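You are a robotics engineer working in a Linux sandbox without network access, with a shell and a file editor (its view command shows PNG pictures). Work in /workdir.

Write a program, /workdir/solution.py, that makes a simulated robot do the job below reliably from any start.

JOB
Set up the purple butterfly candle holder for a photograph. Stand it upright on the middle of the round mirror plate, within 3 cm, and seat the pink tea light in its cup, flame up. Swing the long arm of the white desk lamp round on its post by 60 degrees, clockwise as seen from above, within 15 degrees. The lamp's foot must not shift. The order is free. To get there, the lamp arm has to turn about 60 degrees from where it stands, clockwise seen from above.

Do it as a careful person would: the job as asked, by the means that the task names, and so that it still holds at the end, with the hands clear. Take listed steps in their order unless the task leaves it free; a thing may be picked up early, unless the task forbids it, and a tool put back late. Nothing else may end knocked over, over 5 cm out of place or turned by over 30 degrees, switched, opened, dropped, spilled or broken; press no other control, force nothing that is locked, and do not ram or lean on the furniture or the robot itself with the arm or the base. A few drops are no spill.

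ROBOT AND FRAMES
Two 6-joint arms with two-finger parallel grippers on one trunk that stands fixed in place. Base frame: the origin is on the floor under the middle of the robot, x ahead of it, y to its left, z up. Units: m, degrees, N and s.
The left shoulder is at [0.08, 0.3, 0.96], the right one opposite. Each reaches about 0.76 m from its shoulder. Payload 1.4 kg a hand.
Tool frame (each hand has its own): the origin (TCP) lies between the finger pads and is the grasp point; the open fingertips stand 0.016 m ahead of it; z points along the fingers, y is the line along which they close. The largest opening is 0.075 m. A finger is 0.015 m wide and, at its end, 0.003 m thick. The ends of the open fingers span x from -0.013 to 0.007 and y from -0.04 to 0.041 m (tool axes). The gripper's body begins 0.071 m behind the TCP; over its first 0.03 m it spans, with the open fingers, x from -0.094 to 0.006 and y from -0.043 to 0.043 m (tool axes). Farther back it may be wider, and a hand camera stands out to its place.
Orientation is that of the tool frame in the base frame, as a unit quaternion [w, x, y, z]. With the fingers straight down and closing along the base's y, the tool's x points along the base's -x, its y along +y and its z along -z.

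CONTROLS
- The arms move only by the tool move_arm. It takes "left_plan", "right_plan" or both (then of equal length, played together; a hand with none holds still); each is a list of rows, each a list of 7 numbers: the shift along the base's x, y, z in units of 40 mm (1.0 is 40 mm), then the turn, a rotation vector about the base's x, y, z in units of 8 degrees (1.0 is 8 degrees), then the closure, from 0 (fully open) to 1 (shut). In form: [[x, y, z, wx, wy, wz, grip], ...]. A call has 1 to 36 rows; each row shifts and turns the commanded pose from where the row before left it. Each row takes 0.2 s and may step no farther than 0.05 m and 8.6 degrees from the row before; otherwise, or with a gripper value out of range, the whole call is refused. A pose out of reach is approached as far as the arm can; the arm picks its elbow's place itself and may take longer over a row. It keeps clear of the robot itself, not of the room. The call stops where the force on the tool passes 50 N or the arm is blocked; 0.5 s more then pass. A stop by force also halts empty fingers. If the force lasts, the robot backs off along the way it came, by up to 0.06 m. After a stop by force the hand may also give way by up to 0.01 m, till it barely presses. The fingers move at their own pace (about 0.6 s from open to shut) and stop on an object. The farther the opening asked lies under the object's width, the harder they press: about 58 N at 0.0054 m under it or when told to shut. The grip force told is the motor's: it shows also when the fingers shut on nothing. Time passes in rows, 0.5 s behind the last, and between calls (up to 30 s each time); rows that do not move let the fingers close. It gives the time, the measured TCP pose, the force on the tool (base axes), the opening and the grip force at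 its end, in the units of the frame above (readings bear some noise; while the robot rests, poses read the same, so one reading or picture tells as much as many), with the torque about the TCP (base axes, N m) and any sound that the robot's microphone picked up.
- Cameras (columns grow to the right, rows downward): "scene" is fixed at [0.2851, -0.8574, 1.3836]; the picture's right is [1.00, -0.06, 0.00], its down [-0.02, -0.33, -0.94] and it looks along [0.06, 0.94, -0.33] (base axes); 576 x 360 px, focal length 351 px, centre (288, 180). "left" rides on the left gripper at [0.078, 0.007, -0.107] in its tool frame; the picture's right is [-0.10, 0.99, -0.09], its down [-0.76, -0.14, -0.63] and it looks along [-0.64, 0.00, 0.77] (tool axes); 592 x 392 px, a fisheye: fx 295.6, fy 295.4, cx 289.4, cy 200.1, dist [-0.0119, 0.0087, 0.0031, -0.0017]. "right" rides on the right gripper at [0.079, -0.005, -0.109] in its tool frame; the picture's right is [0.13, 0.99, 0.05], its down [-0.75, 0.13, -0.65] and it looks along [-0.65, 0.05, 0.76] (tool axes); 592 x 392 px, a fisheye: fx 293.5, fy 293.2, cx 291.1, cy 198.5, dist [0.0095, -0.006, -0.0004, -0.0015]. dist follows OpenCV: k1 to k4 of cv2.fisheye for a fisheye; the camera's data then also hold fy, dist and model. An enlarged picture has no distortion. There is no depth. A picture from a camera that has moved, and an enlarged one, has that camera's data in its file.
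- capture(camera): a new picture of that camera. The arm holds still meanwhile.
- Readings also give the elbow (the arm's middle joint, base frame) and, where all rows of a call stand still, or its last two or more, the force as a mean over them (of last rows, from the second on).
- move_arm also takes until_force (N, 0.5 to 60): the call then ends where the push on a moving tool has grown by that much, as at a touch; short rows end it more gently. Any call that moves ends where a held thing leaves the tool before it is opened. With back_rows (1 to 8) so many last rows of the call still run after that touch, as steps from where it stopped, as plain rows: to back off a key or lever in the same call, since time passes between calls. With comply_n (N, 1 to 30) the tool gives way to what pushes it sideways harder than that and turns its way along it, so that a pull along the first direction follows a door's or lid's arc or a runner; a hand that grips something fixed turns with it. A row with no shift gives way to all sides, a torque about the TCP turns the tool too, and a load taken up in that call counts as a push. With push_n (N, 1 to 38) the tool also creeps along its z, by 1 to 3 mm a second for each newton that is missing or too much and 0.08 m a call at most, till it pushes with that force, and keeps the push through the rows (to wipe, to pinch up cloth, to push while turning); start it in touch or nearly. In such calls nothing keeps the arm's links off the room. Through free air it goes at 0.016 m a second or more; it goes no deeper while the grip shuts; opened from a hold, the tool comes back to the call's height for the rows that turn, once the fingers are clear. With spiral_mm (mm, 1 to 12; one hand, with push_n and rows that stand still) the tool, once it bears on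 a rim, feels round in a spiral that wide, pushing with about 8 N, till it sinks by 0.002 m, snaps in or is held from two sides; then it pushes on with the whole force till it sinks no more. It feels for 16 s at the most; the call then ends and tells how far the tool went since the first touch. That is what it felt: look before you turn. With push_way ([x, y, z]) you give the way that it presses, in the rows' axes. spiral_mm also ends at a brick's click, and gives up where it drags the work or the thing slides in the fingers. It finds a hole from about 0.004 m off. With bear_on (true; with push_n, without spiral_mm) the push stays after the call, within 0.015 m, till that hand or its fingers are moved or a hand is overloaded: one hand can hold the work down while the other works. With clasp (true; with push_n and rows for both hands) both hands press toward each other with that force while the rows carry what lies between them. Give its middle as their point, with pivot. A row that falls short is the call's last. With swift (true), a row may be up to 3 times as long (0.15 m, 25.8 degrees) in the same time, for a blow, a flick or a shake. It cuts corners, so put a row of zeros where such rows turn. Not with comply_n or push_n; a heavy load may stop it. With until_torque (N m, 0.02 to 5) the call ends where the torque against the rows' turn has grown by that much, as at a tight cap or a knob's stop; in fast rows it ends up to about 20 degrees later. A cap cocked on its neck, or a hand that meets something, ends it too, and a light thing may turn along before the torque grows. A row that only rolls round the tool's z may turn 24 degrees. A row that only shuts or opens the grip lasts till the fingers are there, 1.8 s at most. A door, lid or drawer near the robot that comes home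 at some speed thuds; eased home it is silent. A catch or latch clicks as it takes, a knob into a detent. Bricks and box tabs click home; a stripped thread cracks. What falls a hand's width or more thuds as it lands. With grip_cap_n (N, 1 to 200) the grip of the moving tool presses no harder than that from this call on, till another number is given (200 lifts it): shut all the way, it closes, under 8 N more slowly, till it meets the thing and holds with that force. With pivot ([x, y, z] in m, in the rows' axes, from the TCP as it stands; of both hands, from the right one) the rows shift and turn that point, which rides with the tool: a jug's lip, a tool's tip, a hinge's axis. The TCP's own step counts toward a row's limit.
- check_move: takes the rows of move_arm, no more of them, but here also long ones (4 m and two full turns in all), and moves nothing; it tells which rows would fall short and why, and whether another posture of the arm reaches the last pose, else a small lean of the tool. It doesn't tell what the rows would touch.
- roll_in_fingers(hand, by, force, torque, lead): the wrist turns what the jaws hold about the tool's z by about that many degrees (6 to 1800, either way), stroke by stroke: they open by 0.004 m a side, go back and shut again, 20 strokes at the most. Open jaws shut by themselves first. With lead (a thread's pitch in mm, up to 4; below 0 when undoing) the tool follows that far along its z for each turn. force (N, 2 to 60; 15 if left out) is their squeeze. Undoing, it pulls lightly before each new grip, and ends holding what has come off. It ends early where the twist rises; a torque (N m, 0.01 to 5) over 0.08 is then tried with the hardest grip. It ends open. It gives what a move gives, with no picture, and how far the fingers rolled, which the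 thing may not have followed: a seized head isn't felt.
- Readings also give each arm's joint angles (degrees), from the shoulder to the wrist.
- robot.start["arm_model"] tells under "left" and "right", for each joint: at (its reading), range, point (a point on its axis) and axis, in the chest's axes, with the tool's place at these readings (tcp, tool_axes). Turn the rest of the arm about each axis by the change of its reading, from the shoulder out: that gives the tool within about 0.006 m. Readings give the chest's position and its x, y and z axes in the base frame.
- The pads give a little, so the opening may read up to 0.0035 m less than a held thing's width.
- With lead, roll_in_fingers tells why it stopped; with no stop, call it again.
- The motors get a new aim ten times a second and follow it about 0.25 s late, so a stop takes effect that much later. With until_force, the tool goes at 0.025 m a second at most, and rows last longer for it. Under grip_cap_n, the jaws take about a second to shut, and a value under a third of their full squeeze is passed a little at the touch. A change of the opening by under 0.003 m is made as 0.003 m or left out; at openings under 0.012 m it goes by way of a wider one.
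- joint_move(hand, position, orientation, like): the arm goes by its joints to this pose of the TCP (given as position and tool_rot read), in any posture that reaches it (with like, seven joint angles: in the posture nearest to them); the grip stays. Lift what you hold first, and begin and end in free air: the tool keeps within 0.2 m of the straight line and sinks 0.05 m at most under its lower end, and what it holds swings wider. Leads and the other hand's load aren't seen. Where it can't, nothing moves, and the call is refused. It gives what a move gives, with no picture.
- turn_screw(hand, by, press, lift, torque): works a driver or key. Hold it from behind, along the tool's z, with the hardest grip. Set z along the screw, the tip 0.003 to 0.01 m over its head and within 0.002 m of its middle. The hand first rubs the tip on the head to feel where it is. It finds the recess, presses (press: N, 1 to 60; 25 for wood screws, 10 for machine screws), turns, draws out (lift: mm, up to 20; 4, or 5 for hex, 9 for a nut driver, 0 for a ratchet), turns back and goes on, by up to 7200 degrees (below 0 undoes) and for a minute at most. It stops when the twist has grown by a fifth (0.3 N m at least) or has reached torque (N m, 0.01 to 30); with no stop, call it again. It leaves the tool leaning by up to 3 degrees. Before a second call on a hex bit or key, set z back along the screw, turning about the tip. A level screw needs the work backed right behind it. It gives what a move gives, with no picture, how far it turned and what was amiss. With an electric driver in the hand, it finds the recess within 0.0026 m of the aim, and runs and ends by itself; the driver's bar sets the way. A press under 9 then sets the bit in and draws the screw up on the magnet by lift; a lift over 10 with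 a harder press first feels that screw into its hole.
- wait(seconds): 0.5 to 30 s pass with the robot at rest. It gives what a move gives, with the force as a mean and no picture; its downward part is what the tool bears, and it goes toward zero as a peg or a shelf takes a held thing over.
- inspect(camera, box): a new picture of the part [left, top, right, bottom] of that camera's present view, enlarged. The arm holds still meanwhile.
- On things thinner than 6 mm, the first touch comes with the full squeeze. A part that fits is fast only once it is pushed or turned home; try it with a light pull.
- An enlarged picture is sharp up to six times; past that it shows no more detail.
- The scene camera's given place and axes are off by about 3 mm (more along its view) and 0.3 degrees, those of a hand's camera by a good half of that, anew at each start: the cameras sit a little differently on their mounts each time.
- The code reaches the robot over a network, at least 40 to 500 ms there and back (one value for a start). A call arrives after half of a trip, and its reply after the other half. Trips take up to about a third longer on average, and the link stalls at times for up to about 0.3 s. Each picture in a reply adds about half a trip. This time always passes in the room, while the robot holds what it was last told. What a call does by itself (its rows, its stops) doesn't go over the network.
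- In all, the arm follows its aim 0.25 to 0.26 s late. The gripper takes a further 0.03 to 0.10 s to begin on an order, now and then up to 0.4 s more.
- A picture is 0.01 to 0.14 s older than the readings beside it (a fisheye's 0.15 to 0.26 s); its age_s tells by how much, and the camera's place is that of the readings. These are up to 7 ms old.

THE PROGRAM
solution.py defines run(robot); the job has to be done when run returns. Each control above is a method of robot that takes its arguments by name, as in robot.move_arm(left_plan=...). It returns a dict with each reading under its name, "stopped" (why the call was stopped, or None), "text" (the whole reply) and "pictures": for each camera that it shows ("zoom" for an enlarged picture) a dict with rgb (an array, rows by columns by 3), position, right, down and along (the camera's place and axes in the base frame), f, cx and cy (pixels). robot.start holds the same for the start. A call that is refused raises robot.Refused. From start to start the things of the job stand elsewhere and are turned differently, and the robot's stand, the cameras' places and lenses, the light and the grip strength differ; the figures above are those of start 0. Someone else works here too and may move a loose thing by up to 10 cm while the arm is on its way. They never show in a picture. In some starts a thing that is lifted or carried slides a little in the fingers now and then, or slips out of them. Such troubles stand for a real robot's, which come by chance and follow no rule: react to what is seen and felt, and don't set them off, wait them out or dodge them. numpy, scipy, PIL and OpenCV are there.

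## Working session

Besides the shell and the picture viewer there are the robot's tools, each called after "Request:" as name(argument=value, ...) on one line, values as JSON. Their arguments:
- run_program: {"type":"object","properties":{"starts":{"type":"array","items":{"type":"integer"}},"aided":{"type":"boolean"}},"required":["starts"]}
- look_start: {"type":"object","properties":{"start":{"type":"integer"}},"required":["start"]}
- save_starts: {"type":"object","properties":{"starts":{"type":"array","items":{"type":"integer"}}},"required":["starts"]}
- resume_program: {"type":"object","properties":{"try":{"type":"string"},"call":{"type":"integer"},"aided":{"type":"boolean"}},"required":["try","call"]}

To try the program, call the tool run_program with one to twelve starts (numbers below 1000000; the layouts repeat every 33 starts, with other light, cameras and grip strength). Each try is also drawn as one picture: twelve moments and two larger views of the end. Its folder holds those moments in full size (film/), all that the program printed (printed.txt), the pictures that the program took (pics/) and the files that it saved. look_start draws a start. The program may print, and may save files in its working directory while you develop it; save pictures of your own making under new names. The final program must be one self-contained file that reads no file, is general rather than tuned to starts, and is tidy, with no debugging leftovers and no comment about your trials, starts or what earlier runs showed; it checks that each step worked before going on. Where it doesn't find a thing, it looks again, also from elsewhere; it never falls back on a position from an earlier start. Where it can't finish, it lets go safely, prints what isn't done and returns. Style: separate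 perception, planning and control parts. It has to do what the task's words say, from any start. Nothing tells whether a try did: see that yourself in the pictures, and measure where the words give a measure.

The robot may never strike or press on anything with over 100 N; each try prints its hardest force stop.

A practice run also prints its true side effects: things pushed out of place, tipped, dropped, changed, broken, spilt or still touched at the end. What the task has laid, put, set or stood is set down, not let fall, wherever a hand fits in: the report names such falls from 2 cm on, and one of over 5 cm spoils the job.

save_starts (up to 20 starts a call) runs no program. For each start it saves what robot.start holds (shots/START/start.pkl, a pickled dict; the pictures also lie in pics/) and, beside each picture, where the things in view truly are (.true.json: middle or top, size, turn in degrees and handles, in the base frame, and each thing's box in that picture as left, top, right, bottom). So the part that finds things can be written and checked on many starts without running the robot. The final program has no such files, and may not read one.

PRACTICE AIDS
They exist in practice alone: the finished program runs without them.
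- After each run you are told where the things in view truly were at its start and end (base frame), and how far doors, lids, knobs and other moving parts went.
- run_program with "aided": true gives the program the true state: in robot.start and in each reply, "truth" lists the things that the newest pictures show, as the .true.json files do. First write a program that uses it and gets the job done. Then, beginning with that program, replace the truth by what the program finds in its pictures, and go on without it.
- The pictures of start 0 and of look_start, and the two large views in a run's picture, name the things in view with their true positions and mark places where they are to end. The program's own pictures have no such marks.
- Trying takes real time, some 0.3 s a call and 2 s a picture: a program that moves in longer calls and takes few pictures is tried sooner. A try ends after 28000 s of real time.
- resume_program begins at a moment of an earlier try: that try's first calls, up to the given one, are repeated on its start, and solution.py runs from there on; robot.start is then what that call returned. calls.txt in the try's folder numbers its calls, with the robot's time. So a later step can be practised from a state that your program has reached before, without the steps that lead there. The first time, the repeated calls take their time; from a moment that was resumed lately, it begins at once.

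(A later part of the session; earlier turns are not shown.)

```bash
cd /workdir && ls src dev runs | head -120 && wc -l src/* && cat build.sh
```

```text
dev:
P.py
all.py
ba.py
col.py
dims.py
e1.py
e2.py
e3.py
e4.py
fits.py
holder_cams.pkl
lampt.py
layouts.pkl
lib0.py
m.png
m2.png
mont.py
scene0.png
scene1.png
scene2.png
show.py
summ.py
t1.py
t10.py
t11.py
t12.py
t13.py
t14.py
t15.py
t16.py
t17.py
t18.py
t2.py
t3.py
t4.py
t5.py
t6.py
t7.py
t8.py
t9.py
tail.py
tr.py
tri.py
wing.py
x_ins.py
x_lamp.py
x_play.py

runs:
003_start3
004_start34
005_start5
006_start24
006_start57
007_start1
007_start11
007_start13
007_start18
007_start2
007_start3
007_start4
007_start8
009_start5
010_start5
010_start8
011_start5
012_start5
013_start5
014_start0
014_start1
014_start4
014_start6
015_start6
016_start10
016_start12
016_start3
016_start7
016_start9

src:
10_base.py
20_shapes.py
30_perception.py
35_search.py
50_kin.py
55_plan.py
70_control.py
90_job.py
  120 src/10_base.py
   96 src/20_shapes.py
  242 src/30_perception.py
  204 src/35_search.py
   67 src/50_kin.py
  222 src/55_plan.py
  100 src/70_control.py
  321 src/90_job.py
 1372 total
#!/bin/sh
cd /workdir
if [ "$1" = final ]; then cat src/*.py > solution.py; else cat src/*.py dev/tail.py $1 > solution.py; fi
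python -c "import solution" && rm -rf __pycache__
```

```bash
cd /workdir && cat src/10_base.py src/20_shapes.py src/30_perception.py
```

```text
"""Set up the butterfly candle holder on the mirror, seat the tea light, swing the lamp's arm.

The parts, in order: geometry and shapes, perception, planning, control, the job.
Poses are 4 x 4 matrices in the base frame; lengths are in metres and angles in degrees.
"""
import itertools
from contextlib import contextmanager
from dataclasses import dataclass, replace

import cv2
import numpy as np
from scipy.spatial.distance import cdist
from scipy.spatial.transform import Rotation

# ======================================================================================
# Geometry
# ======================================================================================

UP = np.array([0.0, 0.0, 1.0])


def unit(v):
    return v / (np.linalg.norm(v, axis=-1, keepdims=True) + 1e-12)


def wrap(angle):
    return (angle + 180.0) % 360.0 - 180.0


def turn(rotvec):
    return cv2.Rodrigues(np.radians(np.asarray(rotvec, float)))[0]


def turn_between(start, end):
    """The rotation vector, in base axes, that takes one pose's orientation to another's."""
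    return Rotation.from_matrix(end[:3, :3] @ start[:3, :3].T).as_rotvec(degrees=True)


def make_pose(position=(0, 0, 0), rotation=None, yaw=0.0):
    pose = np.eye(4)
    pose[:3, :3] = turn([0, 0, yaw]) if rotation is None else rotation
    pose[:3, 3] = position
    return pose


def inverse(pose):
    return make_pose(-pose[:3, :3].T @ pose[:3, 3], pose[:3, :3].T)


def place(pose, points):
    return np.asarray(points, float) @ pose[:3, :3].T + pose[:3, 3]


def place_each(poses, points):
    return np.einsum("nij,kj->nki", poses[:, :3, :3], points) + poses[:, None, :3, 3]


def moved(pose, shift=(0, 0, 0), rotvec=(0, 0, 0)):
    """The pose shifted, and turned about its own origin, in base axes."""
    return make_pose(pose[:3, 3] + shift, turn(rotvec) @ pose[:3, :3])


def blend(start, end, part):
    return moved(start, part * (end[:3, 3] - start[:3, 3]), part * turn_between(start, end))


def bearing(v):
    return np.degrees(np.arctan2(v[1], v[0]))


def heading(angle):
    return np.array([np.cos(np.radians(angle)), np.sin(np.radians(angle)), 0.0])


def tilt_of(pose):
    return np.degrees(np.arccos(np.clip(pose[2, 2], -1, 1)))


def yaw_of(pose):
    return bearing(pose[:3, 0])


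def levelled(pose):
    return make_pose(pose[:3, 3], yaw=yaw_of(pose))


def raised(pose, height):
    return moved(pose, height * UP)


def distance(first, second):
    return np.linalg.norm(first[:3, 3] - second[:3, 3])


def ring(radius, z, x=0.0, count=72):
    a = np.linspace(0, 2 * np.pi, count, endpoint=False)
    return np.c_[x + radius * np.cos(a), radius * np.sin(a), np.full(count, z)]


def cylinder(radius, bottom, top, x=0.0):
    return np.vstack([ring(radius, bottom, x), ring(radius, top, x)])


def box(x, y, z):
    return np.array(list(itertools.product(x, y, z)), float)


def rounded_box(x, y, z, radius):
    corners = box(*np.add([x, y, z], [radius, -radius]))
    return (corners[:, None] + radius * unit(box(*[(-1, 0, 1)] * 3))).reshape(-1, 3)


def resample(loop, spacing):
    """Evenly spaced points on a closed line."""
    closed = np.vstack([loop, loop[:1]])
    length = np.r_[0, np.cumsum(np.linalg.norm(np.diff(closed, axis=0), axis=1))]
    at = np.linspace(0, length[-1], max(8, int(length[-1] / spacing)), endpoint=False)
    return np.stack([np.interp(at, length, column) for column in closed.T], axis=1)


# ======================================================================================
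# Shapes of the things. Each has its origin in the middle of its underside and z up.
# ======================================================================================


@dataclass
class Shape:
    """Convex solids (point sets) and flat sheets (an outline, then its holes)."""
    solids: list
    sheets: list = ()
    hue: float = None       # of its colour, if it has one
    spacing: float = 0.002  # between the points at which its outline is measured
    details: list = ()      # shapes whose outlines show within this one's
    turns: bool = True      # whether its turn about z has to be found

    @property
    def points(self):
        return np.vstack([*self.solids, *(sheet[0] for sheet in self.sheets)])


DISC_RADIUS = 0.0425
CUP_X, CUP_FLOOR, CUP_RIM, CUP_RADIUS = 0.008, 0.004, 0.018, 0.0215
WING_ROOT, WING_SWEEP = -0.031, 24.0
WING_MM = (
    [(0, 3), (0, 61), (3, 60), (4.5, 55.5), (8, 62), (14, 70), (20, 78), (30, 89), (40, 97), (50, 102),
     (60, 106), (66, 107.5), (69, 107), (67, 103), (64, 100), (62, 93), (61.5, 80), (60, 68), (57, 58),
     (51, 49), (43, 45), (36, 41), (39, 36), (40, 29), (39, 22), (38, 19), (43, 16), (45, 10), (42, 4.5),
     (37, 3), (33, 5), (30, 10), (24, 8), (16, 4.5), (9, 7), (5, 3)],
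    [(10, 57), (20, 70), (28, 78.5), (34, 81.5), (39, 81), (42, 74), (40, 67), (36.5, 64), (36, 57),
     (34, 52), (28, 48.5), (22, 47.5), (13, 50), (22, 50.5), (28, 53), (30.5, 57), (30.5, 64), (31.5, 69),
     (30, 73), (27, 73), (20, 67)],
    [(8, 36.5), (10, 32), (14, 29), (20, 31), (22, 35), (19, 39), (14, 42.5), (20, 41.5), (25, 37),
     (27, 31), (26, 25), (21, 22.5), (18, 18.5), (13, 19), (10, 24)])


def wing(side):
    span = heading(side * (90 - WING_SWEEP))
    return [[WING_ROOT, 0, 0] + np.array(loop) / 1000 @ np.array([span, UP]) for loop in WING_MM]


# The holder's x points from the butterfly to the cup.
HOLDER = Shape([cylinder(DISC_RADIUS, 0, 0.001), cylinder(CUP_RADIUS, CUP_FLOOR, CUP_RIM, CUP_X)],
               sheets=[wing(1), wing(-1)], hue=258)

LIGHT_RADIUS, LIGHT_HEIGHT, FLAME_TIP = 0.019, 0.017, 0.0374
FLAME = np.vstack([ring(radius, z, count=16)
                   for radius, z in ((0.002, 0.0195), (0.0042, 0.0243), (0.0028, 0.031), (0.0006, FLAME_TIP))])


def light_shape(hidden_below):
    body = [ring(LIGHT_RADIUS - 0.0005, hidden_below), cylinder(LIGHT_RADIUS, hidden_below + 0.0005, LIGHT_HEIGHT)]
    return Shape([np.vstack(body)], hue=335, spacing=0.001, turns=False,
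                 details=[Shape([ring(LIGHT_RADIUS, LIGHT_HEIGHT)]), Shape([FLAME], spacing=0.001)])


LIGHT = light_shape(0.0)
SEATED_LIGHT = light_shape(CUP_RIM - CUP_FLOOR)

MIRROR_RADIUS, MIRROR_HEIGHT = 0.0627, 0.003
MIRROR = Shape([cylinder(MIRROR_RADIUS, 0, MIRROR_HEIGHT)], spacing=0.003, turns=False)

# The lamp's x points along its arm. The head is a rounded slab, rolled about the arm, with a panel under it.
FOOT_RADIUS, FOOT_HEIGHT, POST_RADIUS, ARM_HEIGHT = 0.0795, 0.015, 0.008, 0.412
HEAD_START, HEAD_END, HEAD_HALF_WIDTH = 0.174, 0.354, 0.025
ARM_FRAME = make_pose(ARM_HEIGHT * UP, turn([-24, 0, 0]))
HEAD = place(ARM_FRAME, rounded_box((HEAD_START, HEAD_END), (-HEAD_HALF_WIDTH, HEAD_HALF_WIDTH), (-0.006, 0.006), 0.004))
PANEL = place(ARM_FRAME, box((HEAD_START + 0.009, HEAD_END - 0.009), (-0.019, 0.019), (-0.0075,)))
LAMP_ARM = Shape([place(ARM_FRAME, cylinder(0.006, 0, HEAD_START)[:, ::-1]), HEAD], spacing=0.004)
LAMP = Shape([np.vstack([cylinder(FOOT_RADIUS, 0, FOOT_HEIGHT - 0.004), ring(FOOT_RADIUS - 0.004, FOOT_HEIGHT)]),
              cylinder(POST_RADIUS, FOOT_HEIGHT, ARM_HEIGHT), cylinder(0.011, ARM_HEIGHT - 0.011, ARM_HEIGHT + 0.011),
              *LAMP_ARM.solids], spacing=0.004)
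LAMP_FROM_BELOW = replace(LAMP, details=[Shape([PANEL], spacing=0.004)])

MAT_HALF_SIZE, GLUE_GUN_HEIGHT = (0.12, 0.095), 0.135

OPEN = 0.075
# Sections through a finger, from its tip back: z, front x, back x and thickness, in the tool frame.
FINGER = [(0.0155, 0.006, -0.0046, 0.003), (0.0, 0.006, -0.0177, 0.0057), (-0.02, 0.006, -0.0316, 0.0107),
          (-0.038, 0.006, -0.056, 0.017), (-0.054, 0.006, -0.094, 0.021), (-0.072, 0.006, -0.094, 0.022)]


def finger_solids(opening, sections):
    def section(side, z, front, back, thickness):
        return box((front, back), (side * opening / 2, side * (opening / 2 + thickness)), (z,))

    return [np.vstack([section(side, *a), section(side, *b)]) for side in (1, -1) for a, b in zip(sections, sections[1:])]


def fingertips_shape(opening):
    return Shape(finger_solids(opening, FINGER[:3]), spacing=0.001, turns=False)


def hand_shape(opening):
    return Shape(finger_solids(opening, FINGER) + [box((0.006, -0.094), (-0.043, 0.043), (-0.071, -0.101))], spacing=0.006)


# ======================================================================================
# Perception
# ======================================================================================

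FISHEYE_CIRCLE = 1.07  # in focal lengths; the picture is black beyond it


def white_of(rgb):
    """A picture's colour cast, taken from its brighter half: the desk and the walls."""
    pixels = rgb.reshape(-1, 3)[::7].astype(float)
    level = pixels.mean(axis=1)
    bright = (level >= np.percentile(level, 55)) & (pixels.max(axis=1) < 245) & (level > 10)
    return np.median(pixels[bright] / level[bright, None], axis=0) if bright.any() else np.ones(3)


def sample(image, pixels):
    pixels = np.asarray(pixels, np.float32)
    return cv2.remap(image, pixels[..., 0], pixels[..., 1], cv2.INTER_CUBIC, borderMode=cv2.BORDER_REPLICATE)


class View:
    """A white-balanced picture with its camera. `hidden` marks pixels that the robot itself covers."""

    def __init__(self, picture):
        axes = np.array([picture["right"], picture["down"], picture["along"]], float).T
        self.pose = make_pose(picture["position"], Rotation.from_matrix(axes).as_matrix())
        self.focal = np.array([picture["f"], picture.get("fy", picture["f"])], float)
        self.centre = np.array([picture["cx"], picture["cy"]], float) - 0.5
        self.dist = np.array(picture["dist"]) if picture.get("model") == "fisheye" else None
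        rgb = np.asarray(picture["rgb"])
        self.linear = cv2.GaussianBlur((rgb / white_of(rgb)).astype(np.float32) ** 2, (0, 0), 0.8)
        self.colour = np.sqrt(self.linear)
        self.size = np.array(rgb.shape[1::-1])
        off_centre = np.hypot(*(np.indices(rgb.shape[:2]) - self.centre[::-1, None, None]))
        self.hidden = (off_centre > FISHEYE_CIRCLE * self.focal[0]) & (self.dist is not None)
        self._tints = {}

    @property
    def position(self):
        return self.pose[:3, 3]

    def _distort(self, angle):
        return angle * np.polyval(np.r_[self.dist[::-1], 1.0], angle ** 2)

    def project(self, points):
        local = (np.asarray(points, float) - self.position) @ self.pose[:3, :3]
        across, depth = local[..., :2], local[..., 2:]
        if self.dist is None:
            return self.centre + self.focal * across / np.maximum(depth, 0.005)
        angle = np.arctan2(np.linalg.norm(across, axis=-1, keepdims=True), depth)
        return self.centre + self.focal * unit(across) * self._distort(np.minimum(angle, 1.6))

    def rays(self, pixels):
        across = (np.asarray(pixels, float) - self.centre) / self.focal
        radius = np.linalg.norm(across, axis=-1, keepdims=True)
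        if self.dist is None:
            angle = np.arctan(radius)
        else:
            angles = np.linspace(0, 1.6, 400)
            angle = np.interp(radius, self._distort(angles), angles)
        return np.concatenate([unit(across) * np.sin(angle), np.cos(angle)], axis=-1) @ self.pose[:3, :3].T

    def on_level(self, pixels, z):
        """Where the rays of these pixels meet the level plane at height z."""
        rays = self.rays(pixels)
        return self.position + rays * (z - self.position[2]) / np.minimum(rays[..., 2:], -1e-3)

    def pixels_per_metre(self, point):
        steps = self.project(point + 0.001 * np.vstack([np.zeros(3), self.pose[:3, :2].T]))
        return max(1000 * np.linalg.norm(steps[1:] - steps[0], axis=1).mean(), 1.0)

    def lookup(self, mask, pixels):
        u, v = np.moveaxis(np.clip(np.round(pixels), 0, self.size - 1).astype(int), -1, 0)
        return mask[v, u]

    def shows(self, pixels):
        inside = ((pixels >= 1) & (pixels <= self.size - 2)).all(axis=-1)
        return inside & ~self.lookup(self.hidden, pixels)

    def tint(self, hue):
        """How clearly each pixel has this hue, from 0 to 1."""
        if hue not in self._tints:
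            h, s, v = cv2.split(cv2.cvtColor(self.colour, cv2.COLOR_RGB2HSV))
            strength = np.clip(s * v / (v + 12) / 0.17, 0, 1)
            self._tints[hue] = strength * np.clip((34 - np.abs(wrap(h - hue))) / 12, 0, 1)
        return self._tints[hue]

    def hide(self, shape, pose, margin):
        grow = max(1, int(margin * self.pixels_per_metre(pose[:3, 3])))
        self.hidden |= cv2.distanceTransform(1 - silhouette(shape, pose, self), cv2.DIST_L2, 3) <= min(grow, 40)


def outlines(shape, pose, view):
    """For each part of the shape, its closed outlines as the view sees it, in the shape's frame."""
    parts = []
    for solid in shape.solids:
        hull = cv2.convexHull(view.project(place(pose, solid)).astype(np.float32), returnPoints=False)
        parts.append([solid[hull.ravel()]])
    return [[resample(loop, shape.spacing) for loop in loops] for loops in parts + list(shape.sheets)]


def silhouette(shape, pose, view, shrink=1, parts=None):
    mask = np.zeros(view.size[::-1] // shrink, np.uint8)
    for loops in parts or outlines(shape, pose, view):
        pixels = [np.clip((view.project(place(pose, loop)) + 0.5) / shrink - 0.5, -1e4, 1e4) for loop in loops]
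        cv2.fillPoly(mask, [np.round(16 * p).astype(np.int32) for p in pixels], 1, shift=4)
    return mask


def contour(shape, pose, view):
    """The visible points of the silhouette's border: in the shape's frame, in pixels, and outward normals."""
    parts = outlines(shape, pose, view)
    mask = silhouette(shape, pose, view, parts=parts).astype(int)
    loops = [loop for part in parts for loop in part]
    lines = [view.project(place(pose, loop)) for loop in loops]
    along = np.vstack([np.roll(line, -1, axis=0) - np.roll(line, 1, axis=0) for line in lines])
    points, pixels, normals = np.vstack(loops), np.vstack(lines), unit(along[:, ::-1] * [1, -1])
    outward = view.lookup(mask, pixels - 2 * normals) - view.lookup(mask, pixels + 2 * normals)
    keep = (outward != 0) & view.shows(pixels)
    return points[keep], pixels[keep], (normals * outward[:, None])[keep]


def find_edges(view, pixels, normals, reach, hue):
    """Along each normal, the best edge within reach: its offset in pixels and whether there is one."""
    if len(pixels) == 0:
        return np.zeros(0), np.zeros(0, bool)
    step = 0.5 if reach < 12 else 1.0
    span = int(3 / step)
    count = int(reach / step) + span
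    offsets = np.arange(-count, count + 1) * step
    line = pixels[:, None] + offsets[:, None] * normals[:, None]
    beside = normals[:, None, ::-1] * [1, -1]
    profiles = [sample(view.linear, line + k * beside) for k in (-1.5, 0, 1.5)]
    slope = np.linalg.norm(np.gradient(np.mean(profiles, axis=0), step, axis=1), axis=2)
    askew = np.linalg.norm(profiles[2] - profiles[0], axis=2) / 3
    peak = (slope >= np.roll(slope, 1, axis=1)) & (slope > np.roll(slope, -1, axis=1)) & (slope > 2.5 * askew)
    faint = 16 * np.sqrt(np.abs(profiles[1]).mean(axis=2) + 100)
    score = slope / (slope + faint) * peak * view.shows(line) * (np.abs(offsets) <= reach)
    if hue is not None:
        total = np.cumsum(sample(view.tint(hue), line), axis=1)
        score *= (2 * total - np.roll(total, span, axis=1) - np.roll(total, -span, axis=1)) / span
    rows = np.arange(len(pixels))
    best = np.clip(np.argmax(score * (1 - 0.5 * np.abs(offsets) / reach), axis=1), 1, len(offsets) - 2)
    before, top, after = (slope[rows, best + k] for k in (-1, 0, 1))
    fraction = np.clip(0.5 * (after - before) / np.maximum(2 * top - before - after, 1e-6), -1, 1)
    return offsets[best] + step * fraction, score[rows, best] > 0.2


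@dataclass
class Fit:
    pose: np.ndarray
    support: float  # the share of the visible outline that lies on an edge
    length: float   # of the outline that does


def fit_outline(shape, view, guess, reach=0.008, tilt=4.0, lift=0.02):
    """Refine a pose until the shape's outline lies on the edges in the view.

    `reach` is how far off the outline may be at first; `tilt` and `lift` are how uncertain
    the guess is about being level and about its height.
    """
    doubt = np.array([0.05, 0.05, lift, tilt, tilt, 20.0 * shape.turns])
    change = np.zeros(6)
    scale = view.pixels_per_metre(place(guess, shape.solids[-1].mean(axis=0)))

    def pose_at(x):
        return moved(guess, (x * doubt)[:3], guess[:3, :3] @ (x * doubt)[3:])

    def match(limit):
        pose, matches, visible = pose_at(change), [], 0
        for part in (shape, *shape.details):
            points, pixels, normals = contour(part, pose, view)
            offset, found = find_edges(view, pixels, normals, np.clip(limit * scale, 2.0, 60.0), part.hue)
            matches.append(np.c_[points, pixels + offset[:, None] * normals, normals / max(0.5, limit * scale / 4)][found])
            visible += len(points)
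        return np.hsplit(np.vstack(matches), [3, 5]), visible

    def misfit(x, matches):
        points, edges, normals = matches
        return ((view.project(place(pose_at(x), points)) - edges) * normals).sum(axis=1)

    limit = reach
    for _ in range(9):
        matches, visible = match(limit)
        for _ in range(3):
            error = misfit(change, matches)
            slopes = np.stack([misfit(change + 1e-3 * e, matches) - error for e in np.eye(6)], axis=1) / 1e-3
            weighted = slopes.T * 0.25 / (1 + error ** 2)
            change = change - np.linalg.solve(weighted @ slopes + np.eye(6), weighted @ error + change)
        limit = max(0.65 * limit, 0.001)
    matches, visible = match(0.0015)
    agreeing = int((np.abs(misfit(change, matches)) < 2.5).sum())
    return Fit(pose_at(change), agreeing / max(visible, 1), agreeing * shape.spacing)


def overlap(shape, pose, view):
    """Intersection over union of the silhouette and the pixels near it that have the shape's colour."""
    mask = silhouette(shape, pose, view)
    near = cv2.distanceTransform(1 - mask, cv2.DIST_L2, 3) < 0.012 * view.pixels_per_metre(pose[:3, 3])
    seen = (view.tint(shape.hue) > 0.45) & near & ~view.hidden
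    mask = (mask > 0) & ~view.hidden
    return (mask & seen).sum() / max((mask | seen).sum(), 1)


def coloured_patches(view, hue, z, areas):
    """Patches of a hue whose area, were they at height z, lies within `areas`: (place, mask), largest first."""
    mask = ((view.tint(hue) > 0.6) & ~view.hidden).astype(np.uint8)
    mask = cv2.morphologyEx(mask, cv2.MORPH_OPEN, np.ones((2, 2), np.uint8))
    count, labels, stats, _ = cv2.connectedComponentsWithStats(cv2.dilate(mask, np.ones((7, 7), np.uint8)))
    patches = []
    for label in 1 + np.argsort(-stats[1:, cv2.CC_STAT_AREA])[:8]:
        patch = (labels == label) & (mask > 0)
        spot = view.on_level(np.argwhere(patch).mean(axis=0)[::-1], z)
        if within_reach(spot) and areas[0] < patch.sum() / view.pixels_per_metre(spot) ** 2 < areas[1]:
            patches.append((spot, patch))
    return patches


def within_reach(spot):
    return 0.08 < spot[0] < 0.75 and abs(spot[1]) < 0.7


def slide_onto(shape, pose, view, patch):
    """Shift a pose over the desk until its silhouette covers the patch best. Gives the score and the pose."""
    shrink = int(np.clip(view.pixels_per_metre(pose[:3, 3]) * 0.003, 1, 12))
    size = tuple(int(n) for n in view.size // shrink)
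    gain = cv2.resize(np.where(patch, 1.0, -0.6 * ~view.hidden).astype(np.float32), size, interpolation=cv2.INTER_AREA)
    score, pad = -np.inf, 14
    for _ in range(3):
        mask = silhouette(shape, pose, view, shrink)
        left, top, width, height = cv2.boundingRect(mask)
        if width == 0:
            break
        window = np.pad(gain, pad)[top:top + height + 2 * pad, left:left + width + 2 * pad]
        scores = cv2.matchTemplate(window, mask[top:top + height, left:left + width].astype(np.float32), cv2.TM_CCORR)
        _, score, _, best = cv2.minMaxLoc(scores)
        middle = place(pose, [0, 0, 0.03])
        shifted = view.on_level(view.project(middle) + shrink * (np.array(best) - pad), middle[2])
        pose = moved(pose, np.clip(shifted - middle, -0.08, 0.08))
    return score * shrink ** 2 / patch.sum(), pose
```

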